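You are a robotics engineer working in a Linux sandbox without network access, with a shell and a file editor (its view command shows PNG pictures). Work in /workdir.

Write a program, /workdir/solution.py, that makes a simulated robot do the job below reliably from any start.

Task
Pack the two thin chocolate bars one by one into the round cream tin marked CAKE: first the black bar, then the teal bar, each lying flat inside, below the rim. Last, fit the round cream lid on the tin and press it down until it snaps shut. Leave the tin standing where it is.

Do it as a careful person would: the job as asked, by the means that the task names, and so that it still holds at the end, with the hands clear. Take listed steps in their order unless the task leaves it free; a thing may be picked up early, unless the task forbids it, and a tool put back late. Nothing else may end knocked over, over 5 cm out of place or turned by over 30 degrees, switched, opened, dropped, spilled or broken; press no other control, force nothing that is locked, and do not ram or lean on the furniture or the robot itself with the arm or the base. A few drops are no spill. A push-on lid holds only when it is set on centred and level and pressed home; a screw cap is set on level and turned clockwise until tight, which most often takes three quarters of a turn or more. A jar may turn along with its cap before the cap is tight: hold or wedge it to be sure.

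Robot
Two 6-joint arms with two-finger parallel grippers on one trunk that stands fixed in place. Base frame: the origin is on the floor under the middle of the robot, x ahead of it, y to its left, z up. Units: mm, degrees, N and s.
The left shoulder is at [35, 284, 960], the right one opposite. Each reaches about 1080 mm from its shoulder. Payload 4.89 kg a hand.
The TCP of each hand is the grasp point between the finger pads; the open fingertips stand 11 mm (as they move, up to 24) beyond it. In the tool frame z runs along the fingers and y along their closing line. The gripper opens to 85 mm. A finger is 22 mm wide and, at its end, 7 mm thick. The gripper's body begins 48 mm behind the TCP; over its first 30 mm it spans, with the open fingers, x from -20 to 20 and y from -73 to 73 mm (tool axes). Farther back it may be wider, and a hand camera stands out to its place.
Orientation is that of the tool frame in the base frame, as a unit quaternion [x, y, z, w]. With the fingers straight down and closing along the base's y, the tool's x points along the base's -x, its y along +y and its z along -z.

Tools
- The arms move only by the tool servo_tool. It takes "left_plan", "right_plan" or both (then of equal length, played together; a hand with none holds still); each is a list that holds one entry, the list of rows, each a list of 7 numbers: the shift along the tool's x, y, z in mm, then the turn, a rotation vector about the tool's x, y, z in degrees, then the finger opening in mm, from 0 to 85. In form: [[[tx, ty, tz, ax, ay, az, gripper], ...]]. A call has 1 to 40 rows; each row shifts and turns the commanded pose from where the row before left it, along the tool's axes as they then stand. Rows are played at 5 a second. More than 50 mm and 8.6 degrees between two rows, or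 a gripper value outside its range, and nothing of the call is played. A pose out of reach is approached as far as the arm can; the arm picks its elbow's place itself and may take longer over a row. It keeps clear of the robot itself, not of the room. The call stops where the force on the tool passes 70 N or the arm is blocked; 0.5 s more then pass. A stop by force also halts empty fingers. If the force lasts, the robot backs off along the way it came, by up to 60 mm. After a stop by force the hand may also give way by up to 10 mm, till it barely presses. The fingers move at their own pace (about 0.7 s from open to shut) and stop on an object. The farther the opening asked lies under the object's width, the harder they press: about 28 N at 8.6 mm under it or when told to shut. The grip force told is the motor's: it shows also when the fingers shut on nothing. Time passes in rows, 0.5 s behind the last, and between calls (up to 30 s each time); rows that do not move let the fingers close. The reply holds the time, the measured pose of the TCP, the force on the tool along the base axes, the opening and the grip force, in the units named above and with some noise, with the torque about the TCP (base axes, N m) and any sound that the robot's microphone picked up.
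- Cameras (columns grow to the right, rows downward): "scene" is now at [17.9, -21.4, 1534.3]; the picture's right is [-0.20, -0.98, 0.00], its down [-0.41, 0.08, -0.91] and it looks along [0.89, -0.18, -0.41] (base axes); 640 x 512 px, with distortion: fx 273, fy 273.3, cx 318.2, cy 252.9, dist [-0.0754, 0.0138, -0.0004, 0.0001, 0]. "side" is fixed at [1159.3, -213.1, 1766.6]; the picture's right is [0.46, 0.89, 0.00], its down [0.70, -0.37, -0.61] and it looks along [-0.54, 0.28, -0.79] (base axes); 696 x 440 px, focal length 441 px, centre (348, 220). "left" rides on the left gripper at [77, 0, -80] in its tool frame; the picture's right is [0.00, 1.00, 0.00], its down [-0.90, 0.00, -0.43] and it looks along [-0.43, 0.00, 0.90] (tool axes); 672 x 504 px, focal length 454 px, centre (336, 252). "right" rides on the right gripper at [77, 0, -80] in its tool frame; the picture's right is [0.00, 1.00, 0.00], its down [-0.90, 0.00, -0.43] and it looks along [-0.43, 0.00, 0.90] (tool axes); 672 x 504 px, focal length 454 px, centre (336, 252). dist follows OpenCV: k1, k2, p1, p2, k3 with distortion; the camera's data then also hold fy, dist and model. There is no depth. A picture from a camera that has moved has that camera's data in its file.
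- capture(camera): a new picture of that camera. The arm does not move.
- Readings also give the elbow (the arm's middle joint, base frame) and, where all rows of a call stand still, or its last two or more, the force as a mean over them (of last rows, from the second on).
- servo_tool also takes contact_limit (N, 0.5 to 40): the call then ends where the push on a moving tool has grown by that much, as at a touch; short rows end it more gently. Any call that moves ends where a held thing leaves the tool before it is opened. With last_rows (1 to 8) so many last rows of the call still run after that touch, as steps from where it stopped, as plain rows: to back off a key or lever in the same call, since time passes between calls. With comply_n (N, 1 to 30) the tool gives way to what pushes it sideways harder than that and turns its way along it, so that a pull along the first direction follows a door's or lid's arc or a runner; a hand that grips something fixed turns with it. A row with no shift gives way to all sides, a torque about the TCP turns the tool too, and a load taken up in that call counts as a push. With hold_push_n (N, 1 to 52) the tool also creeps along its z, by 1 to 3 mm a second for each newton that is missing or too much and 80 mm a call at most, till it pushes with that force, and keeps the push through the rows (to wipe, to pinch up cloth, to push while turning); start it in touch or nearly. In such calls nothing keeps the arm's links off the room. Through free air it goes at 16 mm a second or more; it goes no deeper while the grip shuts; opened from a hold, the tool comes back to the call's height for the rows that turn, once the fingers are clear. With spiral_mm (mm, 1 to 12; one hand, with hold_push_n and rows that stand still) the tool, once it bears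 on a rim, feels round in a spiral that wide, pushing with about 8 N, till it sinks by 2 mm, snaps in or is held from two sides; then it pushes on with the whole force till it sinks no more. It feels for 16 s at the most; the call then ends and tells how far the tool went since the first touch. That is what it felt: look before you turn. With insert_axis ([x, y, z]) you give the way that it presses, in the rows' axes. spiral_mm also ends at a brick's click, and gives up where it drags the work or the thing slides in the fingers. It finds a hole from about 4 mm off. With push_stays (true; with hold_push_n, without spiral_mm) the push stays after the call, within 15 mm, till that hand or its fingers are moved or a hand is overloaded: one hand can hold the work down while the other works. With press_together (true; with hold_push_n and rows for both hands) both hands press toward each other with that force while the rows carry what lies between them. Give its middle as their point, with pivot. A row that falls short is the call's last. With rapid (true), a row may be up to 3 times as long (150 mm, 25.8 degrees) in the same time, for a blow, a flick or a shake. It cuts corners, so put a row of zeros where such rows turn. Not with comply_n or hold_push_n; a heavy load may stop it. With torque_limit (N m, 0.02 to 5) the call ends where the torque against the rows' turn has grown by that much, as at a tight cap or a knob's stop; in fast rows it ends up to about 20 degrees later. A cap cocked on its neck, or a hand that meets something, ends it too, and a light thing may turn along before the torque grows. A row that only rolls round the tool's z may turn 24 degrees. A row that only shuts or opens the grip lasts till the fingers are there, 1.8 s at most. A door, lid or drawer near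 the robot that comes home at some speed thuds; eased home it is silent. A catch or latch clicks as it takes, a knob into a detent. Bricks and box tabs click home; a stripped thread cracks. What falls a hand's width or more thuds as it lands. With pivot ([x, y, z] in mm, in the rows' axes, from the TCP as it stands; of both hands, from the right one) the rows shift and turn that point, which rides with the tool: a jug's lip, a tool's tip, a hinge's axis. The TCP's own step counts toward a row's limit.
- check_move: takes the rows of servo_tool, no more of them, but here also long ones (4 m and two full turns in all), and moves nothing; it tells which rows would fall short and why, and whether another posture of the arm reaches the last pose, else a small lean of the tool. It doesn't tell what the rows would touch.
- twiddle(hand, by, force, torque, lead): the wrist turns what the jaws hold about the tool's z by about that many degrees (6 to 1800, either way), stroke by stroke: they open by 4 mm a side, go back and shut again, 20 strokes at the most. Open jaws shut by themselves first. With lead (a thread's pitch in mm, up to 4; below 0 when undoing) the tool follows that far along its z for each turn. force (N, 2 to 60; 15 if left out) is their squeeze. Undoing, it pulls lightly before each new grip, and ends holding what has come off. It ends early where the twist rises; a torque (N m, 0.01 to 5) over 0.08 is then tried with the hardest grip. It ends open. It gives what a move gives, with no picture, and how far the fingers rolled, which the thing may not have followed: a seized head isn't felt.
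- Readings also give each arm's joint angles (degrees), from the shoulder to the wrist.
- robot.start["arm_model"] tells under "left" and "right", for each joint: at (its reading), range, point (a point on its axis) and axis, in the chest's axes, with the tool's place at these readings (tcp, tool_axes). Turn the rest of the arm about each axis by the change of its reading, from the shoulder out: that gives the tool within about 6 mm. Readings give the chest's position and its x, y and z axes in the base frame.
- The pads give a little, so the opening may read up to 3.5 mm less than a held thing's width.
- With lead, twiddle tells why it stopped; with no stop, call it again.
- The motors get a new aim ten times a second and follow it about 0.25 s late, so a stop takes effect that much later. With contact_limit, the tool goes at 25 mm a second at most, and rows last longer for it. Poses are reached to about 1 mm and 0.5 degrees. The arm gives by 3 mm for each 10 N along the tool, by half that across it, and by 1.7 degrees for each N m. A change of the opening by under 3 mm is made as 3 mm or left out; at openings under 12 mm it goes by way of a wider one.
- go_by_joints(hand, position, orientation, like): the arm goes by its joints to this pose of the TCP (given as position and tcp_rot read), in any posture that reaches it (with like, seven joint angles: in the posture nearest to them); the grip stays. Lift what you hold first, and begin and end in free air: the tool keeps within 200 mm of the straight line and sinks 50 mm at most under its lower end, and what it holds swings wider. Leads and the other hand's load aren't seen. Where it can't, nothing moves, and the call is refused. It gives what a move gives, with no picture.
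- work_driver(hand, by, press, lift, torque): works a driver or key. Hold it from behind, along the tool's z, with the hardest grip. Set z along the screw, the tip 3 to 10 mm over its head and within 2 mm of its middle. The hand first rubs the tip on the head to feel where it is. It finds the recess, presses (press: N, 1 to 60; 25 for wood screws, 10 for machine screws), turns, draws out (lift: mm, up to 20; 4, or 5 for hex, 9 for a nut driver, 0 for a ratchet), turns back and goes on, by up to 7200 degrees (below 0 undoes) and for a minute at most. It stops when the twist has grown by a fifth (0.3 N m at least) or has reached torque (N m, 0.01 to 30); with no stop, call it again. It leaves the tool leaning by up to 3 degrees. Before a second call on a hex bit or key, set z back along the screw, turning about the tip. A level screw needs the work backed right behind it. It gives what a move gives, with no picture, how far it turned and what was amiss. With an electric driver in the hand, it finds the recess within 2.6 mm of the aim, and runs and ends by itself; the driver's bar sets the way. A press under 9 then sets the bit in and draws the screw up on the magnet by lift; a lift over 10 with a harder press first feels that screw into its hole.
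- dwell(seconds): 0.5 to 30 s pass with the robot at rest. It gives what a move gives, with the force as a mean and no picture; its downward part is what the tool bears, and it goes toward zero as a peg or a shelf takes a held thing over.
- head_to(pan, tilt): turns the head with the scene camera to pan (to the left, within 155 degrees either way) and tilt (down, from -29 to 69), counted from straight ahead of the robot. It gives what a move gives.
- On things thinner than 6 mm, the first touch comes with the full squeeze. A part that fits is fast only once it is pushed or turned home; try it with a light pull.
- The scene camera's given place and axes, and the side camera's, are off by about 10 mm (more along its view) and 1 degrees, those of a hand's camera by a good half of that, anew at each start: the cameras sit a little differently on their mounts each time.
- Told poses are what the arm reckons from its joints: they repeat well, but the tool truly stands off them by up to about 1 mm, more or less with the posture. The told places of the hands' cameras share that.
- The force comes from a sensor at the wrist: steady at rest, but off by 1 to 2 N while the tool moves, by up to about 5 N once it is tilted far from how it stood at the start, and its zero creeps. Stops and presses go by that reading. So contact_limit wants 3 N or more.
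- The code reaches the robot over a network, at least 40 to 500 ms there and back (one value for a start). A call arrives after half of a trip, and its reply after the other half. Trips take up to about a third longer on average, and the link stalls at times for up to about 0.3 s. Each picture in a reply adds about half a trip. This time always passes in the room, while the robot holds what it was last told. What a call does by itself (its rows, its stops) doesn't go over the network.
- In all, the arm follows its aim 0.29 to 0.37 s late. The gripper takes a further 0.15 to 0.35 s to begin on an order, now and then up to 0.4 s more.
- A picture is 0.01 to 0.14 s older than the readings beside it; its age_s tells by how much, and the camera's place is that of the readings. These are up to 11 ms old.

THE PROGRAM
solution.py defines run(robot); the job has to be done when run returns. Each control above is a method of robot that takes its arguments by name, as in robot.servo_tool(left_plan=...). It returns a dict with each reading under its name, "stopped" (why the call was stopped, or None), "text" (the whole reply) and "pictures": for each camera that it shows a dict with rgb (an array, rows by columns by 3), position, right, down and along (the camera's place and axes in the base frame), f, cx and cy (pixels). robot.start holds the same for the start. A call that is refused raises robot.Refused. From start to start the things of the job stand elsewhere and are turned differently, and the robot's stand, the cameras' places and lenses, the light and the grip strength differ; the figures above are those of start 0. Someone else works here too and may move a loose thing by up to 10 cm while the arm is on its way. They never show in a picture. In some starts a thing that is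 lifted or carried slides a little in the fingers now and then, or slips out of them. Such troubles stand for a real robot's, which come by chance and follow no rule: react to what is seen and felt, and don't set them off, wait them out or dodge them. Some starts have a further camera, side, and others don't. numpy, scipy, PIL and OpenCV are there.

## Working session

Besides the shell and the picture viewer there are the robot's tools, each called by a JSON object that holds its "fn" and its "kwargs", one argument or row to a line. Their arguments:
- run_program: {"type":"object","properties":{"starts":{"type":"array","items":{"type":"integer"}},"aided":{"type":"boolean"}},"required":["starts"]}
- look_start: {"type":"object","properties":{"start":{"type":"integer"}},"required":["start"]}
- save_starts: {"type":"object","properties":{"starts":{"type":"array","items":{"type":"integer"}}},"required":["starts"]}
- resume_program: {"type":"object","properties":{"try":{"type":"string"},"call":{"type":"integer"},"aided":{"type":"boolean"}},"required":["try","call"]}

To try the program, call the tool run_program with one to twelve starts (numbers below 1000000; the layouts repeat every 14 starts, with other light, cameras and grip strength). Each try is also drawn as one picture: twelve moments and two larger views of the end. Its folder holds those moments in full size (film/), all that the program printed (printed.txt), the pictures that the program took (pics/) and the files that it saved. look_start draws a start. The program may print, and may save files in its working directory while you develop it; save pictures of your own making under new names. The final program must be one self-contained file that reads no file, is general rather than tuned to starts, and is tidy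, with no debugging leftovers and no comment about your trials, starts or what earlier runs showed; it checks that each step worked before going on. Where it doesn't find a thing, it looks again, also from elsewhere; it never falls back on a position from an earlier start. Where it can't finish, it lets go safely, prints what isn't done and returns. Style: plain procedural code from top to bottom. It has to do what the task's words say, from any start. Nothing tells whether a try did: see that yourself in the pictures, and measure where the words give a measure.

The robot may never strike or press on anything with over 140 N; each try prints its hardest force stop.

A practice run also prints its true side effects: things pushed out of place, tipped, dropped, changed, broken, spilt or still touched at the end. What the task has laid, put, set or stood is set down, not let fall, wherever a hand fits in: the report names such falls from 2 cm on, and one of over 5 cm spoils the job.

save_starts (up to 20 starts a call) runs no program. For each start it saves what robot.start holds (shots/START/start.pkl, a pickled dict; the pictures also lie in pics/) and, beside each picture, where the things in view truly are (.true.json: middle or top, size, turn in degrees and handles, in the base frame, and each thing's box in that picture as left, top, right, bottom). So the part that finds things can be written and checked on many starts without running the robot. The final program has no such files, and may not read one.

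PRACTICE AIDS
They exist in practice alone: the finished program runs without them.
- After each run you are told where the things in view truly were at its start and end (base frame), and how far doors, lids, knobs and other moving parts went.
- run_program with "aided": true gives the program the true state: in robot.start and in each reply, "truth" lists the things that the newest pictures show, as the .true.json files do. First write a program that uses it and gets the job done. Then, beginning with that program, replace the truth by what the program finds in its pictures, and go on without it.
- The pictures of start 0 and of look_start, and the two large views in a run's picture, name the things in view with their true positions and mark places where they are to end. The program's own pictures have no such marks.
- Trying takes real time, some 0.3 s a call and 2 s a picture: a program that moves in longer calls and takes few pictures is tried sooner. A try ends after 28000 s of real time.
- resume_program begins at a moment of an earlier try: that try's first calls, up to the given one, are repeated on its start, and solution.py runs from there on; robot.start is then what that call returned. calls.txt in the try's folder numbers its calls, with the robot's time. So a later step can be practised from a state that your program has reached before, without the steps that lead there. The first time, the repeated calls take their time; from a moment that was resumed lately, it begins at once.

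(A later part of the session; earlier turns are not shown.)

```bash
cd /workdir; cat src/3_arms.py
```

```text
# ---------------------------------------------------------------- moving the arms

def posture(hand, pose):
    """The shoulder's swing, the stretch from shoulder to wrist and the wrist's roll at a tool pose."""
    mirror = np.array([1, SIDE[hand], 1])
    x, z = pose[1][:, 0] * mirror, pose[1][:, 2] * mirror
    wrist = (pose[0] - ARM_BASE[hand]) * mirror - 242 * z
    swing = heading(wrist) - np.degrees(np.arcsin(min(1, 134 / np.hypot(*wrist[:2]))))
    across = towards(swing + 90)
    link = np.cross(z, across)
    link /= np.linalg.norm(link)
    roll = np.degrees(np.arctan2(np.cross(x, link) @ z, -link @ x))
    return swing, np.linalg.norm(wrist - 100 * link - 134 * across), roll


def reachable(hand, *poses):
    postures = (posture(hand, pose) for pose in poses)
    return all(stretch <= ARM_LENGTH and abs(roll) <= WRIST_ROLL for _, stretch, roll in postures)


def drawn_into_reach(hand, pose):
    while posture(hand, pose)[1] > ARM_LENGTH + 3 and apart(pose[0], ARM_BASE[hand]) > 300:
        pose = shifted(pose, -2 * towards(heading(pose[0] - ARM_BASE[hand])))
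    return pose


def path(hand, start, goal, step):
    """Poses from start to goal, within reach and turning the way round that the wrist allows."""
    (swing0, _, roll0), (swing1, _, roll1) = posture(hand, start), posture(hand, goal)
    yaw = heading(goal[1][:, 1]) - heading(start[1][:, 1])
    yaw += 360 * round((SIDE[hand] * (swing1 - swing0 - roll1 + roll0) - yaw) / 360)
    rest = rotation_between(start[1], turn(UP, -yaw) @ goal[1])
    count = int(max(np.linalg.norm(goal[0] - start[0]) / step, (abs(yaw) + np.linalg.norm(rest)) / 8)) + 1
    while True:
        poses = [drawn_into_reach(hand, (start[0] + (goal[0] - start[0]) * k,
                                         turn(UP, yaw * k) @ start[1] @ turn(rest, k)))
                 for k in np.arange(1, count + 1) / count]
        if np.linalg.norm(np.diff([start[0]] + [pose[0] for pose in poses], axis=0), axis=1).max() < 49:
            return poses
        count += 1


def listen(job, reply):
    job["snapped"] |= bool(re.search(r"heard:.*snap", reply["text"]))
    return reply


def tool_pose(job, hand):
    reading = job["reading"]
    return np.array(reading[hand + "_position"], float), Rotation.from_quat(reading[hand + "_tcp_rot"]).as_matrix()


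def play(job, hand, steps, **options):
    """Plays steps (shift and turn in the tool's axes); tells whether they were cut short."""
    rows = [[float(value) for value in (*step, job["opening"][hand])] for step in steps]
    job["parked"].discard(hand)
    for first in range(0, len(rows), 40):
        job["reading"] = listen(job, job["robot"].servo_tool(**{hand + "_plan": [rows[first:first + 40]]}, **options))
        if job["reading"]["stopped"]:
            return True
    return False


def move(job, hand, goal, step=45, **options):
    """Moves the tool straight to the goal; tells whether it was stopped on the way."""
    poses = [tool_pose(job, hand)] + path(hand, tool_pose(job, hand), goal, step)
    steps = [np.r_[a[1].T @ (b[0] - a[0]), rotation_between(a[1], b[1])] for a, b in zip(poses, poses[1:])]
    return play(job, hand, steps, **options)


def settle_at(job, hand, goal):
    """Moves to the goal and corrects what is left over."""
    for _ in range(3):
        if move(job, hand, goal) or near(tool_pose(job, hand), goal, 0.9, 0.6):
            return


def set_opening(job, hand, opening):
    job["opening"][hand] = opening
    play(job, hand, np.zeros((3, 6)))


def holding(job, hand):
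    return job["reading"][hand + "_finger_gap"] > job["opening"][hand] + 8


def free_height(job):
    return job["tin"][2] + 60


def rise(job, hand):
    """Takes the tool straight up until it is clear of the things on the worktop."""
    pose = tool_pose(job, hand)
    if pose[0][2] < free_height(job) - 5:
        move(job, hand, at_height(pose, free_height(job)), step=30)


def travel(job, hand, goal):
    """Goes to the goal over the things on the worktop, and down to it with care."""
    rise(job, hand)
    stopped = move(job, hand, at_height(goal, max(goal[0][2], free_height(job))))
    if goal[0][2] < free_height(job) and not stopped:
        stopped = move(job, hand, goal, contact_limit=6)
    return stopped


def park(job, hand):
    if hand not in job["parked"]:
        travel(job, hand, (ARM_BASE[hand] + [390, 0, 260], tool_axes(180, 0)))
        job["parked"].add(hand)


def feel_down(job, hand, goal, normal, beyond):
    """Eases along -normal to the goal and up to `beyond` past it. Gives the height of the touch, or None."""
    touched = (move(job, hand, shifted(goal, 12 * normal), contact_limit=6)
               or move(job, hand, shifted(goal, -beyond * normal), step=2, contact_limit=4))
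    return (tool_pose(job, hand)[0] - goal[0]) @ normal if touched else None


def take_hold(job, hand, grasp, normal, firm_ground, width):
    """Goes down to the grasp and grips. On firm ground, a touch of the fingertips gives the height."""
    settle_at(job, hand, shifted(grasp, 35 * normal))
    touch = feel_down(job, hand, grasp, normal, 8 if firm_ground else 0)
    if touch is None or touch < 2:
        settle_at(job, hand, grasp if touch is None else shifted(grasp, min(touch + 4, 2) * normal))
        opening = job["opening"][hand]
        set_opening(job, hand, width - 16)
        if abs(job["reading"][hand + "_finger_gap"] - width) < 5:
            job["taken_at"][hand] = tool_pose(job, hand)
            return True
        set_opening(job, hand, opening)
    move(job, hand, shifted(grasp, 35 * normal))
    return False


def let_go(job, hand):
    """Opens the hand and withdraws it."""
    set_opening(job, hand, min(OPEN, job["reading"][hand + "_finger_gap"] + 25))
    rise(job, hand)
    if job["opening"][hand] < OPEN:
        set_opening(job, hand, OPEN)


def put_back(job, hand):
    """Sets down what the hand still holds where it was taken from, and lets go."""
    if holding(job, hand):
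        travel(job, hand, shifted(job["taken_at"][hand], 25 * UP))
        feel_down(job, hand, job["taken_at"][hand], UP, 8)
    let_go(job, hand)


# ---------------------------------------------------------------- looking for things

def look(job, hand):
    return camera_of(listen(job, job["robot"].capture(camera=hand))["pictures"][hand], job["mount"][hand])


def viewing_pose(target, axes, distance):
    along = axes @ turn([0, 1, 0], -CAMERA_LEAN) @ UP
    return target - distance * along - axes @ CAMERA_IN_TOOL, axes


def look_at(job, hand, target, swing, distance):
    """A picture of the target from above, leaning back as far as the arm's reach asks for."""
    outward = heading(target - ARM_BASE[hand])
    for lean in range(0, 46, 2):
        axes = turn(towards(outward - 90), lean) @ tool_axes(outward + SIDE[hand] * swing, CAMERA_LEAN)
        too_low = max(0, free_height(job) - viewing_pose(target, axes, distance)[0][2])
        pose = viewing_pose(target, axes, distance + too_low / np.cos(np.radians(lean)))
        if posture(hand, pose)[1] < ARM_LENGTH - 10:
            break
    travel(job, hand, pose)
    return look(job, hand)


def survey(job, hand, first_y):
    """Wide pictures of the worktop: one strip after another, and then again from the other side."""
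    strips = sorted((y for y in range(-450, 451, 150) if SIDE[hand] * y <= 150), key=lambda y: abs(y - first_y))
    for (x, swing), y in itertools.product(((790, 170), (750, 20)), strips):
        yield look_at(job, hand, np.array([x, y, worktop(job)]), swing, 430)


def search(job, hand, see, last_seen, first_y):
    """Looks closely where a thing was last seen; failing that, surveys and then looks closely."""
    def close_look(place):
        cams = (look_at(job, hand, place, swing, distance) for swing, distance in ((20, 230), (325, 330), (170, 330)))
        return next(filter(None, map(see, cams)), None)

    found = close_look(last_seen[0]) if last_seen else None
    if found and apart(found[0], last_seen[0]) < 30:
        return found
    for rough in itertools.chain([found], map(see, survey(job, hand, first_y))):
        found = rough and close_look(rough[0])
        if found:
            return found
    return None


def worktop(job):
    return job["tin"][2] - TIN_HEIGHT


def circle_tin(job, hand):
    """Finds the tin and takes pictures of its rim from all round, until they agree with each other."""
    park(job, OTHER[hand])
    views = [(325, 230, 0, 0), (250, 340, 40, -50), (170, 210, 0, 0), (90, 340, -40, 60), (20, 230, 0, 0)]
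    for wide in survey(job, hand, 50):
        rim = see_rim(wide, job["tin"][2], 0.5, rough=True)
        if rim:
            pictures = [look_at(job, hand, rim["centre"] + [dx, dy, 0], swing, distance)["picture"]
                        for swing, distance, dx, dy in views]
            mount, tin, _ = fit_mount(pictures, job["mount"][hand], rim["centre"])
            mount, tin, misfit = fit_mount(pictures, mount, tin)
            if misfit < 0.6:
                return pictures, mount, tin
    raise GiveUp("the tin was not found")


def calibrate(job):
    """Works out how both hand cameras really sit, and where the tin stands and how high."""
    rounds = {hand: circle_tin(job, hand) for hand in ("left", "right")}
    level = np.mean([tin[2] for _, _, tin in rounds.values()])
    for hand, (pictures, mount, tin) in rounds.items():
        job["mount"][hand], job["tin"], _ = fit_mount(pictures, mount, np.r_[tin[:2], level], level_known=True)


def note_tin(job, cam, least_share=0.4):
    """Updates the tin's place from a picture; tells whether the rim was seen."""
    rim = see_rim(cam, job["tin"][2], least_share)
    seen = bool(rim) and apart(rim["centre"], job["tin"]) < 130
    if seen:
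        job["tin"] = rim["centre"]
    return seen
```

```bash
cd /workdir; cat src/4_bars.py src/5_lid.py
```

```text
# ---------------------------------------------------------------- the bars

def over_tin(job, position):
    return apart(position, job["tin"]) < TIN_RADIUS


def rest_level(job, colour, in_tin):
    """The height of a bar's upper face where it lies flat."""
    beneath = TIN_FLOOR + BAR_THICKNESS * (colour == "teal") if in_tin else 0
    return worktop(job) + beneath + BAR_THICKNESS


def lies_flat(job, colour, bar):
    return tilt_of(bar) < 4 and abs(bar[0][2] - rest_level(job, colour, over_tin(job, bar[0]))) < 6


def see_bar(job, cam, colour):
    """The bar's pose. Its print is learned from the first close picture and known from then on."""
    note_tin(job, cam)
    bar = see_print(cam, colour, job["prints"][colour]) if colour in job["prints"] else None
    if bar and lies_flat(job, colour, bar):
        level = rest_level(job, colour, over_tin(job, bar[0]))
        bar = on_plane(cam, project(cam, bar[0]), level * UP), levelled(bar[1])
        return fit_flat_bar(cam, bar) or bar
    for in_tin in () if bar else (False, True):
        bar = see_flat_bar(cam, colour, rest_level(job, colour, in_tin))
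        if bar and over_tin(job, bar[0]) == in_tin:
            if colour not in job["prints"] and np.linalg.norm(cam["position"] - bar[0]) < 350:
                job["prints"][colour] = learn_print(cam, bar)
            return bar
        bar = None
    return bar


def find_bar(job, colour):
    for hand in ("right", "left"):
        park(job, OTHER[hand])
        bar = search(job, hand, lambda cam: see_bar(job, cam, colour), job["bars"].get(colour), -200)
        if bar:
            job["bars"][colour] = bar
            return bar
    raise GiveUp(f"the {colour} bar was not found")


def fingertip(opening):
    """How far the fingertips stand beyond the TCP."""
    return 24 - 13 * (opening / OPEN) ** 2.3


def gripper_points(opening):
    """Points on the outside of the fingers, the gripper's body and its camera, in the tool's frame."""
    y, z, x = opening / 2, fingertip(opening), FINGER_HALF_WIDTH
    corners = np.array([(x, y, z), (x, y + 7, z), (x, y + 9, z - 21), (14, y + 24, z - 36), (20, y + 31, z - 48),
                        (20, max(y + 31, 60), -78), (40, 45, -100), (45, 45, -160)])
    edge = np.concatenate([np.linspace(a, b, int(np.linalg.norm(b - a) / 4) + 2) for a, b in zip(corners, corners[1:])])
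    sides = [edge * [along, side, 1] for along in np.linspace(-1, 1, 7) for side in (-1, 1)]
    camera = CAMERA_IN_TOOL + list(itertools.product(np.linspace(-18, 18, 7), np.linspace(-18, 18, 7), (-30, 0)))
    return np.concatenate(sides + [camera])


def clearance(job, colour, points):
    """The least distance of the points from the tin's wall and from the other bar."""
    gaps = [np.hypot(apart(points, job["tin"]) - TIN_RADIUS, (points[:, 2] - job["tin"][2]).clip(0)) - 1.5]
    for bar in (bar for name, bar in job["bars"].items() if name != colour):
        local = place_points(inverse(bar), points) + BAR_THICKNESS / 2 * UP
        gaps.append(np.linalg.norm((np.abs(local) - np.array([BAR_LENGTH, BAR_WIDTH, BAR_THICKNESS]) / 2).clip(0), axis=1))
    return np.min(gaps)


def fits_at(job, colour, tool, normal, shape):
    """Whether a gripper of this shape can come down along the normal to the tool pose, and leave upward."""
    points = place_points(tool, shape)
    swept = np.concatenate([points + k * normal for k in (0, 7, 14, 21, 28, 35)])
    ground = worktop(job) + TIN_FLOOR * over_tin(job, points)
    return (points[:, 2] - ground).min() > 2 and clearance(job, colour, swept) > 2


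def carrying_level(job):
    """The height of a carried thing's upper face, which keeps it clear of the rim even if it slides."""
    return job["tin"][2] + 37


def laying_pose(job, hand, colour, hold, now):
    """The tool pose, nearest to the present one, at which a bar held like this lies in the middle of the tin."""
    level, shape = rest_level(job, colour, True), gripper_points(OPEN)
    yaw_now, roll_now = heading(compose(now, inverse(hold))[1][:, 0]), posture(hand, now)[2]
    options = []
    for yaw in yaw_now + np.arange(0, 360, 8):
        tool = compose(at_height((job["tin"], turn(UP, yaw)), level), hold)
        _, stretch, roll = posture(hand, shifted(tool, (carrying_level(job) - level) * UP))
        if stretch < ARM_LENGTH and abs(roll) < WRIST_ROLL - 3:
            options.append((abs(roll - roll_now) + 4 * max(0, stretch - ARM_LENGTH + 25), tool))
    tools = [tool for _, tool in sorted(options, key=lambda option: option[0])]
    return next((tool for tool in tools[:3] if fits_at(job, colour, shifted(tool, 3 * UP), UP, shape)), None)


def plan_grasp(job, colour, bar, blocked=()):
    """A hand and its pose in the bar's frame, across the bar's width, from which the bar can go into the tin."""
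    shape, normal = gripper_points(OPEN), bar[1][:, 2]
    ways = itertools.product(("right", "left"), (0, 180), (22, 30, 12, 0, -12), (0, -6, 6), (0, -15, 15, -30, 30))
    for hand, end, tilt, skew, along in sorted(ways, key=lambda way: (
            60 * (way[0] == "left") + abs(way[2] - 22) + 3 * abs(way[3]) + abs(way[4])
            - 5 * np.cos(np.radians(way[1] + heading(bar[1][:, 0]) - heading(bar[0] - ARM_BASE[way[0]]))))):
        low_corner = fingertip(OPEN) * np.cos(np.radians(tilt)) + FINGER_HALF_WIDTH * np.sin(np.radians(abs(tilt)))
        hold = np.array([along, 0, low_corner + 4 - BAR_THICKNESS]), tool_axes(end + skew, tilt)
        tool = compose(bar, hold)
        if (tilt_of(tool) > 120 and reachable(hand, tool, shifted(tool, 35 * normal), at_height(tool, job["tin"][2] + 25))
                and not any(near(tool, other, 12, 15) for other in blocked)
                and fits_at(job, colour, tool, normal, shape)
                and laying_pose(job, hand, colour, (hold[0], tool_axes(end, tilt)), tool)):
            return hand, hold
    return None


def plan_slide(job, colour, bar):
    """A short way along the worktop, clear of the other things, to where the bar can be gripped."""
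    outline = place_points(bar, np.array([(x, y * BAR_WIDTH / 2, -BAR_THICKNESS / 2) for y in (-1, 0, 1)
                                          for x in np.linspace(-BAR_LENGTH / 2, BAR_LENGTH / 2, 12)]))
    least = min(clearance(job, colour, outline), 10) - 1
    homes = np.array(job["homes"])
    ways = [length * towards(azimuth) for length in (40, 80, 120) for azimuth in range(0, 360, 30)]
    for way in sorted(ways, key=lambda way: np.linalg.norm(way) + 0.5 * apart(homes.mean(axis=0), bar[0] + way)):
        flat = at_height((bar[0] + way, levelled(bar[1])), rest_level(job, colour, False))
        if (flat[0][0] >= min(homes[:, 0].min(), job["tin"][0], bar[0][0]) and apart(flat[0], job["tin"]) > 150
                and all(clearance(job, colour, outline + k * way) >= least for k in (0.1, 0.4, 0.7, 1))
                and plan_grasp(job, colour, shifted(flat, -12 * way / np.linalg.norm(way)))):
            return way
    return None


def slide_bar(job, colour, bar):
    """Slides a bar that cannot be gripped where it lies, with the shut fingertips on its upper face."""
    way = plan_slide(job, colour, bar)
    if way is None:
        return
    shape = gripper_points(12)
    for hand, tilt, swing in itertools.product(("right", "left"), (0, 15, 30), (20, 330, 60, 290, 110, 250, 180)):
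        axes = tool_axes(heading(bar[0] - ARM_BASE[hand]) + SIDE[hand] * swing, tilt)
        tool = bar[0] - fingertip(12) * axes[:, 2] + FINGER_HALF_WIDTH * np.sin(np.radians(tilt)) * UP, axes
        if reachable(hand, shifted(tool, 60 * UP), shifted(tool, way)) and fits_at(job, colour, tool, UP, shape):
            park(job, OTHER[hand])
            set_opening(job, hand, 12)
            touch = None if travel(job, hand, shifted(tool, 40 * UP)) else feel_down(job, hand, tool, UP, 8)
            if touch is not None and touch < 10:
                count = int(np.linalg.norm(way) / 5)
                play(job, hand, [np.zeros(6)] * 3 + [np.r_[axes.T @ way / count, 0, 0, 0]] * count, hold_push_n=4)
                job["bars"][colour] = shifted(bar, way)
            let_go(job, hand)
            return


def check_hold(job, hand, cam, colour, hold):
    """The tool's pose in the frame of the held bar, as the picture shows it now."""
    bar = see_print(cam, colour, job["prints"][colour])
    seen = bar and compose(inverse(bar), tool_pose(job, hand))
    return seen if seen and near(seen, hold, 20, 20) else hold


def lay_in_tin(job, hand, colour, hold):
    """Lifts the held bar, brings it over the tin and sets it down in it; tells whether that came about."""
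    bar = compose(tool_pose(job, hand), inverse(hold))
    lift = carrying_level(job) + BAR_LENGTH / 2 * np.sin(np.radians(tilt_of(bar))) - bar[0][2]
    move(job, hand, shifted(tool_pose(job, hand), max(lift, 10) * UP), step=25)
    for _ in range(7):
        now = tool_pose(job, hand)
        job["bars"][colour] = at_height(compose(now, inverse(hold)), rest_level(job, colour, False))
        if not holding(job, hand):
            break
        cam = look(job, hand)
        hold = check_hold(job, hand, cam, colour, hold)
        tin_seen = note_tin(job, cam, 0.2)
        if over_tin(job, now[0]) and not tin_seen:
            move(job, hand, shifted(now, 100 * UP))
            tin_seen = note_tin(job, look(job, hand), 0.3)
        lying = laying_pose(job, hand, colour, hold, now)
        if not lying:
            break
        above = shifted(lying, (carrying_level(job) - rest_level(job, colour, True)) * UP)
        if not (tin_seen and near(tool_pose(job, hand), above, 2, 1.5)):
            move(job, hand, above, step=40)
            continue
        touch = feel_down(job, hand, lying, UP, 10)
        if holding(job, hand) and touch is not None and touch < 16:
            let_go(job, hand)
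            return True
        move(job, hand, above, step=25)
    put_back(job, hand)
    return False


def pack_bar(job, colour):
    """Brings a bar to lie flat in the tin. One that has fallen in is taken up and set down again."""
    set_down, blocked = False, []
    for _ in range(12):
        bar = find_bar(job, colour)
        packed = over_tin(job, bar[0]) and lies_flat(job, colour, bar)
        if packed and (set_down or blocked):
            return
        on_worktop = lies_flat(job, colour, bar) and not packed
        plan = None if blocked and on_worktop else plan_grasp(job, colour, bar, blocked)
        if packed and not plan:
            return
        if not plan:
            slide_bar(job, colour, bar)
            blocked = []
            continue
        hand, hold = plan
        park(job, OTHER[hand])
        if travel(job, hand, shifted(compose(bar, hold), 35 * bar[1][:, 2])):
            blocked.append(compose(bar, hold))
            continue
        seen = see_bar(job, look(job, hand), colour)
        if not (seen and near(seen, bar, 6, 4)):
            continue
        if take_hold(job, hand, compose(seen, hold), seen[1][:, 2], on_worktop, BAR_WIDTH):
            set_down, blocked = lay_in_tin(job, hand, colour, compose(inverse(seen), tool_pose(job, hand))), []
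        else:
            blocked.append(compose(seen, hold))
    bar = find_bar(job, colour)
    if not (over_tin(job, bar[0]) and lies_flat(job, colour, bar)):
        raise GiveUp(f"the {colour} bar does not lie flat in the tin")


# ---------------------------------------------------------------- the lid

def find_lid(job, last_seen):
    lid = search(job, "left", lambda cam: see_lid(cam, worktop(job)), last_seen, 300)
    if not lid:
        raise GiveUp("the lid was not found")
    return lid


def seated(job, lid):
    return over_tin(job, lid[0]) and tilt_of(lid) < 3 and abs(lid[0][2] - job["tin"][2] - LID_OVER_RIM) < 4.5


def watch_tin(job):
    """The tin as the right hand's camera sees it from the side, where a held lid does not hide it."""
    rim = see_rim(look(job, "right"), job["tin"][2], 0.25)
    return rim["centre"] if rim and apart(rim["centre"], job["tin"]) < 130 else None


def sight_tin(job):
    """Measures the tin with the left hand's camera, and posts the right hand to notice if it shifts."""
    axes = tool_axes(heading(job["tin"] - ARM_BASE["left"]) + 180, 0)
    for height in (120, 200, 300):
        travel(job, "left", (job["tin"] + height * UP, axes))
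        if note_tin(job, look(job, "left")):
            travel(job, "right", viewing_pose(job["tin"] - 60 * towards(68), tool_axes(68, 70), 330))
            job["watched"] = watch_tin(job)
            return


def follow_tin(job):
    seen = watch_tin(job)
    if seen is not None and job["watched"] is not None and apart(seen, job["watched"]) > 1.5:
        job["tin"], job["watched"] = job["tin"] + seen - job["watched"], seen


def shutting_pose(job, hold):
    return compose((job["tin"] + LID_OVER_RIM * UP, np.eye(3)), hold)


def plan_knob_grasp(job, lid):
    """The left tool's pose in the lid's frame, as upright as the reach to both lid and tin allows."""
    inward = heading(job["tin"] - ARM_BASE["left"]) + 180
    for tilt, swing in itertools.product((0, -8, -16, -24), (0, -30, 30, -60, 60)):
        axes = tool_axes(inward + swing, tilt)
        above_lid = LID_DOME + 4 + FINGER_HALF_WIDTH * np.sin(np.radians(-tilt))
        hold = above_lid * UP - fingertip(2 * KNOB_WIDTH) * axes[:, 2], axes
        tool = compose(lid, hold)
        if reachable("left", tool, shifted(tool, 35 * lid[1][:, 2]), shifted(shutting_pose(job, hold), 36 * UP)):
            return hold
    raise GiveUp("the lid is out of reach")


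def check_lid_hold(job, hold):
    """The tool's pose in the frame of the held lid, as the picture shows it now."""
    tool = tool_pose(job, "left")
    expected = compose(tool, inverse(hold))
    lid = fit_lid(look(job, "left"), expected, 0.1)
    return compose(inverse(lid), tool) if lid and near(lid, expected, 15, 15) else hold


def press_lid(job, shut):
    """Feels the held lid onto the rim and presses it home; tells whether it went down to the shut pose."""
    down = [float(value) for value in -tool_pose(job, "left")[1][2]]
    play(job, "left", np.zeros((4, 6)), hold_push_n=25, spiral_mm=7, insert_axis=down)
    if not job["snapped"] and tool_pose(job, "left")[0][2] > shut[0][2] + 3.5:
        return False
    set_opening(job, "left", 2 * KNOB_WIDTH)
    if not job["snapped"]:
        move(job, "left", shifted(tool_pose(job, "left"), -30 * UP), step=1.5, contact_limit=35)
    return True


def fit_lid_on_tin(job, hold):
    """Brings the held lid over the tin, sets it on and presses it home. Gives its last known pose."""
    lid = compose(tool_pose(job, "left"), inverse(hold))
    lift = carrying_level(job) + LID_RADIUS * np.sin(np.radians(tilt_of(lid))) - lid[0][2]
    move(job, "left", shifted(tool_pose(job, "left"), max(lift, 10) * UP), step=25)
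    for _ in range(8):
        if not holding(job, "left"):
            break
        hold = check_lid_hold(job, hold)
        if over_tin(job, tool_pose(job, "left")[0]):
            follow_tin(job)
        shut = shutting_pose(job, hold)
        above = shifted(shut, (carrying_level(job) - job["tin"][2] - LID_OVER_RIM) * UP)
        if near(tool_pose(job, "left"), above, 1.5, 1):
            touch = feel_down(job, "left", shut, UP, 8)
            if holding(job, "left") and touch is not None and touch < 18 and press_lid(job, shut):
                break
        if holding(job, "left"):
            settle_at(job, "left", above)
    lid = compose(tool_pose(job, "left"), inverse(hold))
    put_back(job, "left")
    return lid


def close_tin(job):
    park(job, "right")
    lid = None
    for _ in range(8):
        lid = find_lid(job, lid)
        if job["snapped"] and seated(job, lid):
            return
        job["snapped"] = False
        if apart(lid[0], job["tin"]) > 1.9 * TIN_RADIUS:
            sight_tin(job)
        hold, normal = plan_knob_grasp(job, lid), lid[1][:, 2]
        set_opening(job, "left", 2 * KNOB_WIDTH)
        stopped = travel(job, "left", shifted(compose(lid, hold), 45 * normal))
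        seen = None if stopped else see_lid(look(job, "left"), worktop(job))
        if seen and near(seen, lid, 6, 4) and take_hold(job, "left", compose(seen, hold), normal, tilt_of(seen) < 2, KNOB_WIDTH):
            lid = fit_lid_on_tin(job, compose(inverse(seen), tool_pose(job, "left")))
        else:
            let_go(job, "left")
    raise GiveUp("the lid did not snap shut")


# ---------------------------------------------------------------- the job

def run(robot):
    job = {"robot": robot, "reading": robot.start, "opening": {hand: OPEN for hand in SIDE}, "parked": set(),
           "mount": {hand: np.zeros(6) for hand in SIDE}, "tin": (USUAL_WORKTOP + TIN_HEIGHT) * UP,
           "bars": {}, "prints": {}, "taken_at": {}, "watched": None, "snapped": False}
    to_do = ["pack the black bar", "pack the teal bar", "shut the lid"]
    try:
        calibrate(job)
        job["homes"] = [find_bar(job, colour)[0] for colour in ("teal", "black")]
        for colour in ("black", "teal"):
            pack_bar(job, colour)
            to_do.pop(0)
        close_tin(job)
        print("Both bars lie in the tin, and the lid has snapped shut.")
    except (GiveUp, robot.Refused) as reason:
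        print(f"Stopped, because {reason}. Not done: {', '.join(to_do)}.")
    for hand in ("left", "right"):
        if holding(job, hand):
            put_back(job, hand)
        park(job, hand)
```

```bash
cd /workdir; cat dev/tail.py dev/f_drop.py dev/summ.py; ls dev runs | head -120
```

```text
# ======== development harness (not part of the final program)
import builtins, pickle, time, functools
np.set_printoptions(precision=1,suppress=True,linewidth=250)
DEV={'depth':0,'n':0,'truth':None}
def log(*a):
    with open('log.txt','a') as f: builtins.print('  '*DEV['depth']+' '.join(str(x) for x in a),file=f)
def fmt(v):
    if isinstance(v,tuple) and len(v)==2 and isinstance(v[1],np.ndarray) and v[1].shape==(3,3):
        t=tilt_of(v); return '<%s yaw%.1f tilt%.1f>'%(v[0],heading(v[1][:,0]),t if t<100 else t-180)
    if isinstance(v,(tuple,list)): return '('+','.join(fmt(x) for x in v)+')'
        if 'share' in v: return '{rim %s r%.1f s%.2f}'%(v['centre'],v['radius'],v['share'])
        return '.'
    if isinstance(v,float): return '%.2f'%v
    return str(v)[:60]
def traced(name,enter):
    f=globals()[name]
    @functools.wraps(f)
    def g(*a,**k):
        if enter: log('>',name,*[fmt(x) for x in a if not isinstance(x,dict)]); DEV['depth']+=1
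        DEV.setdefault('stack',[]).append(name)
        try: r=f(*a,**k)
        finally: DEV['depth']-=enter; DEV['stack'].pop()
        if 'plan_slide' in DEV['stack'] or 'fit_mount' in DEV['stack'] or (name=='see_rim' and r is None): return r
        if r is not None or not enter: log('=',name,*([] if enter else [fmt(x) for x in a if isinstance(x,(str,float))]),'->',fmt(r))
        return r
    globals()[name]=g
for n in 'calibrate pack_bar find_bar slide_bar lay_in_tin take_hold put_back close_tin find_lid sight_tin fit_lid_on_tin press_lid'.split(): traced(n,1)
for n in 'see_rim fit_mount see_bar plan_grasp plan_slide check_hold feel_down see_lid plan_knob_grasp check_lid_hold'.split(): traced(n,0)
class Spy:
    def __init__(s,robot): s.r=robot; s.start=robot.start; s.Refused=robot.Refused; s.last=robot.start
    def __getattr__(s,name):
        def call(**k):
            r=FAULT(s,name,k) if 'FAULT' in globals() else None
            if r is None: r=getattr(s.r,name)(**k)
            if name=='capture':
                DEV['n']+=1; DEV['truth']=r.get('truth')
                log('#pic',DEV['n'],k['camera'],*['[%s %s y%d t%d]'%(t['name'][:4],t['centre'],t['yaw'],t['tilt']) for t in r.get('truth',[]) if t['name'] in('chocolate bar','biscuit tin','lid')])
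                pickle.dump({**s.last,**r,'mount':DEV['job']['mount'],'tin':DEV['job']['tin'],'prints':DEV['job']['prints']},open('snap_%03d.pkl'%DEV['n'],'wb'))
            else: s.last=r
            for l in r['text'].split('\n'):
                if name!='capture' and l and not l.startswith(('left_','right_','time_s','chest','head pan','left joints allow','right joints allow')) or 'heard' in l: log('!!',l[:110] if 'changed by as much' not in l else 'touch %s %s'%(r['left_ft_force'],r['right_ft_force']),'t=%s'%r.get('time_s'))
            return r
        return call
_cal=calibrate
def calibrate(job):
    DEV['job']=job; _cal(job)
_run=run
def run(robot):
    t=time.process_time(); _run(Spy(robot)); log('cpu',time.process_time()-t)

# fault injection: forced drops
DROP={'black':(20,190),'teal':(20,190),'lid':None}
def FAULT(spy,name,k):
    if name!='servo_tool' or not DEV['stack'] or DEV['stack'][-1] not in('lay_in_tin','fit_lid_on_tin'): return
    job=DEV['job']; hand='left' if 'left_plan' in k else 'right'
    what='lid' if DEV['stack'][-1]=='fit_lid_on_tin' else DEV['colour']
    if not DROP.get(what): return
    if 'rng' not in DEV: DEV['rng']=np.random.default_rng(int(abs(spy.start['left_position'][0]*1000+spy.start['right_position'][1]*10+spy.start['pictures']['left']['f']*77)))
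    rows=k[hand+'_plan'][0]; pose=tool_pose(job,hand); P=[pose]
    for r in rows: P.append(compose(P[-1],(np.array(r[:3]),turn(r[3:6],1))))
    if apart(P[-1][0],job['tin'])>40 or apart(P[0][0],job['tin'])<100: return
    d=DEV['rng'].uniform(*DROP[what]); DROP[what]=None
    D=[apart(p[0],job['tin']) for p in P]
    i=next((i for i in range(1,len(P)) if D[i]<d),len(P)-1); f=np.clip((D[i-1]-d)/(D[i-1]-D[i]),0,1)
    g=rows[0][6]; o=min(85,g+40)
    new=rows[:i-1]+[[float(v*f) for v in rows[i-1][:6]]+[g]]+[[0,0,0,0,0,0,o]]*4+[[0,0,0,0,0,0,g]]*4
    r=spy.r.servo_tool(**{hand+'_plan':[new]})
    if r[hand+'_finger_gap']>g+8 or r['stopped']:
        spy.r.servo_tool(**{hand+'_plan':[[[0,0,0,0,0,0,o]]*4]}); r=spy.r.servo_tool(**{hand+'_plan':[[[0,0,0,0,0,0,g]]*4]})
    t=spy.r.capture(camera='scene').get('truth',[])
    log('DROP',what,'d=%.0f'%d,*['[%s rel %s z%d y%d t%d]'%(x['name'][:4],(np.array(x['centre'])-job['tin'])[:2].round(),x['centre'][2],x['yaw'],x['tilt']) for x in t if x['name'] in('chocolate bar','lid') and apart(np.array(x['centre']),job['tin'])<300])
    return r
_pb=pack_bar
def pack_bar(job,colour):
    DEV['colour']=colour; _pb(job,colour)
import sys,glob,re
for pat in sys.argv[1:]:
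  for run in sorted(glob.glob(f'runs/{pat}_*'),key=lambda r:(r[5:8],int(r.split('start')[1]))):
    L=open(run+'/log.txt').read().split('\n'); T='\n'.join(L)
    c=lambda s:T.count(s)
    pics=[l for l in L if '#pic' in l]
    odd=sorted(set(re.sub(r' t=.*','',l.strip())[3:50] for l in L if '!!' in l and 'touch' not in l and 'snap' not in l))
    fd=[l.split('-> ')[1] for l in L if '= feel_down' in l]
    last=[l for l in L if '= see_lid' in l][-1:] 
    print(run[5:],'pics',len(pics),'hold',c('> take_hold'),'fail',c('take_hold -> False'),'lay',c('> lay_in_tin'),'slide',c('> slide_bar'),'lid',c('> fit_lid_on_tin'),'press',c('> press_lid'),'snap',c('heard: snap'),'touch',' '.join(fd),'end',last[0].split('->')[1].split(']')[0][-6:]+last[0].split('tilt')[-1].join(' t') if last else '',odd)
    for l in L:
        if 'DROP' in l: print('      ',l.strip())
dev:
M.pkl
exp1.py
exp2.py
exp3.py
exp4.py
f_drop.py
f_spiral.py
head_log.py
lib0.py
mont.py
pk2png.py
summ.py
t.py
t_bar.py
t_cal.py
t_cal2.py
t_lid.py
tail.py
v1.py
vis0.py
z.py

runs:
003_start8
004_start14
004_start15
004_start16
004_start17
004_start19
004_start23
005_start10
005_start11
005_start19
005_start23
005_start3
005_start4
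005_start6
005_start7
006_start3
007_start3
008_start3
009_start0
009_start1
009_start12
009_start13
009_start14
009_start16
009_start19
009_start2
009_start23
009_start5
009_start7
009_start9
010_start0
010_start1
010_start2
010_start7
010_start9
011_start0
011_start1
011_start10
011_start2
011_start3
011_start4
011_start6
011_start7
011_start8
011_start9
```

```bash
cd /workdir; grep -n "close_tin" runs/011_start3/log.txt | head; awk '/> close_tin/{f=1} f' runs/011_start3/log.txt | cut -c1-200 | head -90; cat dev/t_lid.py; ls runs/011_start3 | head -80
```

```text
134:> close_tin
> close_tin
  > find_lid None
    #pic 38 left [choc [754.0, 101.0, 891.0] y107 t0] [choc [754.0, 99.0, 903.0] y-86 t2] [bisc [753.0, 100.0, 922.0] y17 t0] [lid [790.0, 340.0, 897.0] y-90 t0]
    = see_lid 878.84 -> <[791.2 340.5 895. ] yaw-0.0 tilt0.0>
    #pic 39 left [choc [754.0, 101.0, 891.0] y107 t0] [choc [754.0, 99.0, 903.0] y-86 t2] [bisc [753.0, 100.0, 922.0] y17 t0] [lid [790.0, 340.0, 897.0] y-90 t0]
    = see_lid 878.84 -> <[791.2 340.1 895. ] yaw0.0 tilt0.0>
  = find_lid -> <[791.2 340.1 895. ] yaw0.0 tilt0.0>
  > sight_tin
    #pic 40 left [choc [754.0, 101.0, 891.0] y107 t0] [choc [754.0, 99.0, 903.0] y-86 t2] [bisc [753.0, 100.0, 922.0] y17 t0] [lid [790.0, 340.0, 897.0] y-90 t0]
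    = see_rim 963.34 0.40 -> {rim [754.2 100.4 963.3] r97.5 s1.00}
    #pic 41 right [choc [754.0, 101.0, 891.0] y107 t0] [choc [754.0, 99.0, 903.0] y-86 t2] [bisc [753.0, 100.0, 922.0] y17 t0] [lid [790.0, 340.0, 897.0] y-90 t0]
    = see_rim 963.34 0.25 -> {rim [754.2 101.2 963.3] r97.5 s0.86}
  = plan_knob_grasp -> <[ 0.   0.  28.6] yaw155.3 tilt0.0>
  #pic 42 left [choc [754.0, 101.0, 891.0] y107 t0] [choc [754.0, 99.0, 903.0] y-86 t2] [bisc [753.0, 100.0, 922.0] y17 t0] [lid [790.0, 340.0, 897.0] y-90 t0]
  = see_lid 878.84 -> <[791.5 340.  895.3] yaw0.0 tilt0.0>
  > take_hold left <[791.5 340.  924. ] yaw155.3 tilt0.0> [0. 0. 1.] True 22
    !! touch [0.7, 0.2, 0.7] [2.4, 3.9, -2.9] t=320.2
    = feel_down left -> -3.87
  = take_hold -> True
  > fit_lid_on_tin <[ 0.1  0.1 28.8] yaw155.3 tilt-0.1>
    #pic 43 left [choc [754.0, 101.0, 891.0] y107 t0] [choc [754.0, 99.0, 903.0] y-86 t2] [bisc [753.0, 100.0, 922.0] y17 t0] [lid [790.0, 340.0, 1002.0] y-90 t0]
    = check_lid_hold -> <[-0.3  0.1 28.8] yaw155.3 tilt-0.1>
    #pic 44 left [choc [754.0, 101.0, 891.0] y107 t0] [choc [754.0, 99.0, 903.0] y-86 t2] [bisc [753.0, 100.0, 922.0] y17 t0] [lid [753.0, 101.0, 1002.0] y-90 t0]
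    = check_lid_hold -> <[-1.1 -0.4 28.6] yaw155.3 tilt-0.6>
    #pic 45 right [choc [754.0, 101.0, 891.0] y107 t0] [choc [754.0, 99.0, 903.0] y-86 t2] [bisc [753.0, 100.0, 922.0] y17 t0] [lid [753.0, 101.0, 1002.0] y-90 t0]
    = see_rim 963.34 0.25 -> {rim [754.1 100.7 963.3] r97.5 s0.42}
    !! heard: snap t=337.0
    !! touch [1.4, -0.4, -1.3] [2.0, 4.2, -2.9] t=337.0
    = feel_down left -> 0.28
    > press_lid <[753.1 100.  994.9] yaw155.3 tilt-0.6>
      !! the left tool went since the first touch: [-1.9, -1.8, -0.8] t=343.5
      !! heard: pop t=343.5
      !! stopped in row 4 (left hand): it sank and bears again, or is held from two sides; the commanded pose is now th t=343.5
      !! heard: snap t=345.7
    = press_lid -> True
    > put_back left
  = fit_lid_on_tin -> <[753.2  98.1 965.7] yaw-0.0 tilt0.4>
  > find_lid <[753.2  98.1 965.7] yaw-0.0 tilt0.4>
    #pic 46 left [choc [752.0, 100.0, 891.0] y107 t0] [choc [752.0, 97.0, 903.0] y-87 t2] [bisc [751.0, 99.0, 922.0] y17 t0] [lid [751.0, 99.0, 967.0] y-90 t0]
    = see_lid 878.84 -> <[754.5  97.8 965.3] yaw0.0 tilt3.3>
  = find_lid -> <[754.5  97.8 965.3] yaw0.0 tilt3.3>
  = plan_knob_grasp -> <[ 0.   0.  28.6] yaw155.3 tilt0.0>
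  #pic 47 left [choc [752.0, 100.0, 891.0] y107 t0] [choc [752.0, 97.0, 903.0] y-87 t2] [bisc [751.0, 99.0, 922.0] y17 t0] [lid [751.0, 99.0, 967.0] y-90 t0]
  = see_lid 878.84 -> <[752.7  98.3 965.7] yaw0.0 tilt0.4>
  > take_hold left <[752.9  98.2 994.3] yaw155.3 tilt-0.4> [ 0.1 -0.   1. ] True 22
    !! touch [1.4, 0.0, 1.0] [1.7, 4.1, -3.0] t=373.9
    = feel_down left -> -3.84
    !! heard: pop t=377.6
  = take_hold -> True
  > fit_lid_on_tin <[ 0.1  0.1 28.6] yaw154.9 tilt-0.3>
    #pic 48 left [choc [752.0, 101.0, 891.0] y107 t0] [choc [753.0, 98.0, 903.0] y-86 t2] [bisc [751.0, 99.0, 922.0] y17 t0] [lid [752.0, 99.0, 1003.0] y-90 t0]
    = check_lid_hold -> <[-0.7 -0.5 28.5] yaw154.9 tilt-0.3>
    #pic 49 right [choc [752.0, 101.0, 891.0] y107 t0] [choc [753.0, 98.0, 903.0] y-86 t2] [bisc [751.0, 99.0, 922.0] y17 t0] [lid [752.0, 99.0, 1003.0] y-90 t0]
    = see_rim 963.34 0.25 -> {rim [752.2  99.8 963.3] r97.5 s0.42}
    #pic 50 left [choc [752.0, 101.0, 891.0] y107 t0] [choc [753.0, 98.0, 903.0] y-86 t2] [bisc [751.0, 99.0, 922.0] y17 t0] [lid [750.0, 99.0, 1002.0] y-90 t1]
    = check_lid_hold -> <[-0.9 -0.1 28.4] yaw154.9 tilt-0.3>
    #pic 51 right [choc [752.0, 101.0, 891.0] y107 t0] [choc [753.0, 98.0, 903.0] y-86 t2] [bisc [751.0, 99.0, 922.0] y17 t0] [lid [750.0, 99.0, 1001.0] y-90 t1]
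    = see_rim 963.34 0.25 -> {rim [752.1  99.8 963.3] r97.5 s0.41}
    !! heard: snap t=388.2
    !! touch [1.4, -0.7, -1.5] [2.2, 3.8, -2.6] t=388.2
    = feel_down left -> 0.35
    > press_lid <[751.3  98.9 994.8] yaw154.9 tilt-0.3>
      !! the left tool went since the first touch: [-0.1, 0.0, 0.0] t=391.3
      !! stopped in row 4 (left hand): it sank and bears again, or is held from two sides; the commanded pose is now th t=391.3
    = press_lid -> True
    > put_back left
  = fit_lid_on_tin -> <[753.1  98.6 966.7] yaw0.0 tilt0.1>
  > find_lid <[753.1  98.6 966.7] yaw0.0 tilt0.1>
    #pic 52 left [choc [752.0, 101.0, 891.0] y107 t0] [choc [752.0, 98.0, 903.0] y-86 t2] [bisc [751.0, 99.0, 922.0] y17 t0] [lid [751.0, 99.0, 968.0] y-90 t0]
    = see_lid 878.84 -> <[754.2  98.4 966. ] yaw0.1 tilt3.3>
  = find_lid -> <[754.2  98.4 966. ] yaw0.1 tilt3.3>
  = plan_knob_grasp -> <[ 0.   0.  28.6] yaw155.1 tilt-0.0>
  #pic 53 left [choc [752.0, 101.0, 891.0] y107 t0] [choc [752.0, 98.0, 903.0] y-86 t2] [bisc [751.0, 99.0, 922.0] y17 t0] [lid [751.0, 99.0, 968.0] y-90 t0]
  = see_lid 878.84 -> <[752.5  99.  966.5] yaw0.0 tilt0.4>
  > take_hold left <[752.6  98.9 995.1] yaw155.1 tilt-0.4> [ 0.1 -0.   1. ] True 22
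    !! touch [0.9, 0.1, 0.3] [1.5, 3.7, -2.6] t=422.7
    = feel_down left -> -4.13
    !! heard: pop t=426.3
  = take_hold -> True
  > fit_lid_on_tin <[-0.2  0.1 28. ] yaw155.0 tilt-0.2>
    #pic 54 left [choc [752.0, 101.0, 891.0] y107 t0] [choc [752.0, 98.0, 903.0] y-86 t2] [bisc [751.0, 100.0, 922.0] y17 t0] [lid [751.0, 100.0, 1003.0] y-90 t0]
    = check_lid_hold -> <[-1.1 -0.7 28.1] yaw155.0 tilt-0.2>
    #pic 55 right [choc [752.0, 101.0, 891.0] y107 t0] [choc [752.0, 98.0, 903.0] y-86 t2] [bisc [751.0, 100.0, 922.0] y17 t0] [lid [751.0, 100.0, 1003.0] y-90 t0]
    = see_rim 963.34 0.25 -> {rim [751.9 100.1 963.3] r97.5 s0.42}
    #pic 56 left [choc [752.0, 101.0, 891.0] y107 t0] [choc [752.0, 98.0, 903.0] y-86 t2] [bisc [751.0, 100.0, 922.0] y17 t0] [lid [750.0, 99.0, 1001.0] y-90 t1]
    = check_lid_hold -> <[-1.2 -0.4 28.7] yaw155.0 tilt-0.1>
    #pic 57 right [choc [752.0, 101.0, 891.0] y107 t0] [choc [752.0, 98.0, 903.0] y-86 t2] [bisc [751.0, 100.0, 922.0] y17 t0] [lid [750.0, 99.0, 1001.0] y-90 t1]
    = see_rim 963.34 0.25 -> {rim [751.9 100.  963.3] r97.5 s0.40}
    !! heard: snap t=437.0
    !! touch [1.0, 0.3, -1.7] [1.4, 4.0, -2.7] t=437.0
import sys,glob,pickle,time; sys.path.insert(0,'dev')
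from v1 import *
np.set_printoptions(precision=2,suppress=True,linewidth=200)
M=pickle.load(open('dev/M.pkl','rb'))
def load(f):
    d=pickle.load(open(f,'rb')); return d,list(d['pictures'].values())[0]
E={}
for run in sorted(glob.glob('runs/00[45]_*')):
    if (run,'left') not in M: continue
    for f in sorted(glob.glob(run+'/snap_*_left_*.pkl')):
        kind=f.split('_')[-1][:-4]
        d,p=load(f); cam=camera_of(p,M[run,'left'][:6])
        T=[t for t in d['truth'] if t['name']=='lid']
        if kind=='cal': continue
        if kind=='tin':
            r=see_rim(cam,M[run,'left'][9],0.4); T=[t for t in d['truth'] if t['name']=='biscuit tin'][0]
            E.setdefault(kind,[]).append(np.r_[r['centre']-T['centre'],r['share'],M[run,'left'][7:9]-T['centre'][:2]]); continue
        if not T: print('no truth',f); continue
        T=T[0]; t=time.time()
        if kind in('lidgrip','lidlift','lidover'):
            l=fit_lid(cam,(np.array(d['left_position'])-[0,0,28],np.eye(3)),0.05)
        else: l=see_lid(cam,880)
        if l is None: print('none',f,len(knob_pixels(cam))); continue
        E.setdefault(kind,[]).append(np.r_[l[0]-T['centre'],tilt_of(l),T['tilt'],time.time()-t])
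for k,v in E.items():
    v=np.array(v); print(k,len(v),' mean',v.mean(0),' std ',v.std(0),'\n    min ',v.min(0),' max ',v.max(0))

print(np.array(E['lidover']))
print(np.array(E['tin']))calls.txt
film
film.png
log.txt
pics
printed.txt
snap_001.pkl
snap_002.pkl
snap_003.pkl
snap_004.pkl
snap_005.pkl
snap_006.pkl
snap_007.pkl
snap_008.pkl
snap_009.pkl
snap_010.pkl
snap_011.pkl
snap_012.pkl
snap_013.pkl
snap_014.pkl
snap_015.pkl
snap_016.pkl
snap_017.pkl
snap_018.pkl
snap_019.pkl
snap_020.pkl
snap_021.pkl
snap_022.pkl
snap_023.pkl
snap_024.pkl
snap_025.pkl
snap_026.pkl
snap_027.pkl
snap_028.pkl
snap_029.pkl
snap_030.pkl
snap_031.pkl
snap_032.pkl
snap_033.pkl
snap_034.pkl
snap_035.pkl
snap_036.pkl
snap_037.pkl
snap_038.pkl
snap_039.pkl
snap_040.pkl
snap_041.pkl
snap_042.pkl
snap_043.pkl
snap_044.pkl
snap_045.pkl
snap_046.pkl
snap_047.pkl
snap_048.pkl
snap_049.pkl
snap_050.pkl
snap_051.pkl
snap_052.pkl
snap_053.pkl
snap_054.pkl
snap_055.pkl
snap_056.pkl
snap_057.pkl
snap_058.pkl
snap_059.pkl
snap_060.pkl
snap_061.pkl
snap_062.pkl
snap_063.pkl
snap_064.pkl
snap_065.pkl
snap_066.pkl
snap_067.pkl
snap_068.pkl
snap_069.pkl
snap_070.pkl
snap_071.pkl
snap_072.pkl
snap_073.pkl
snap_074.pkl
```

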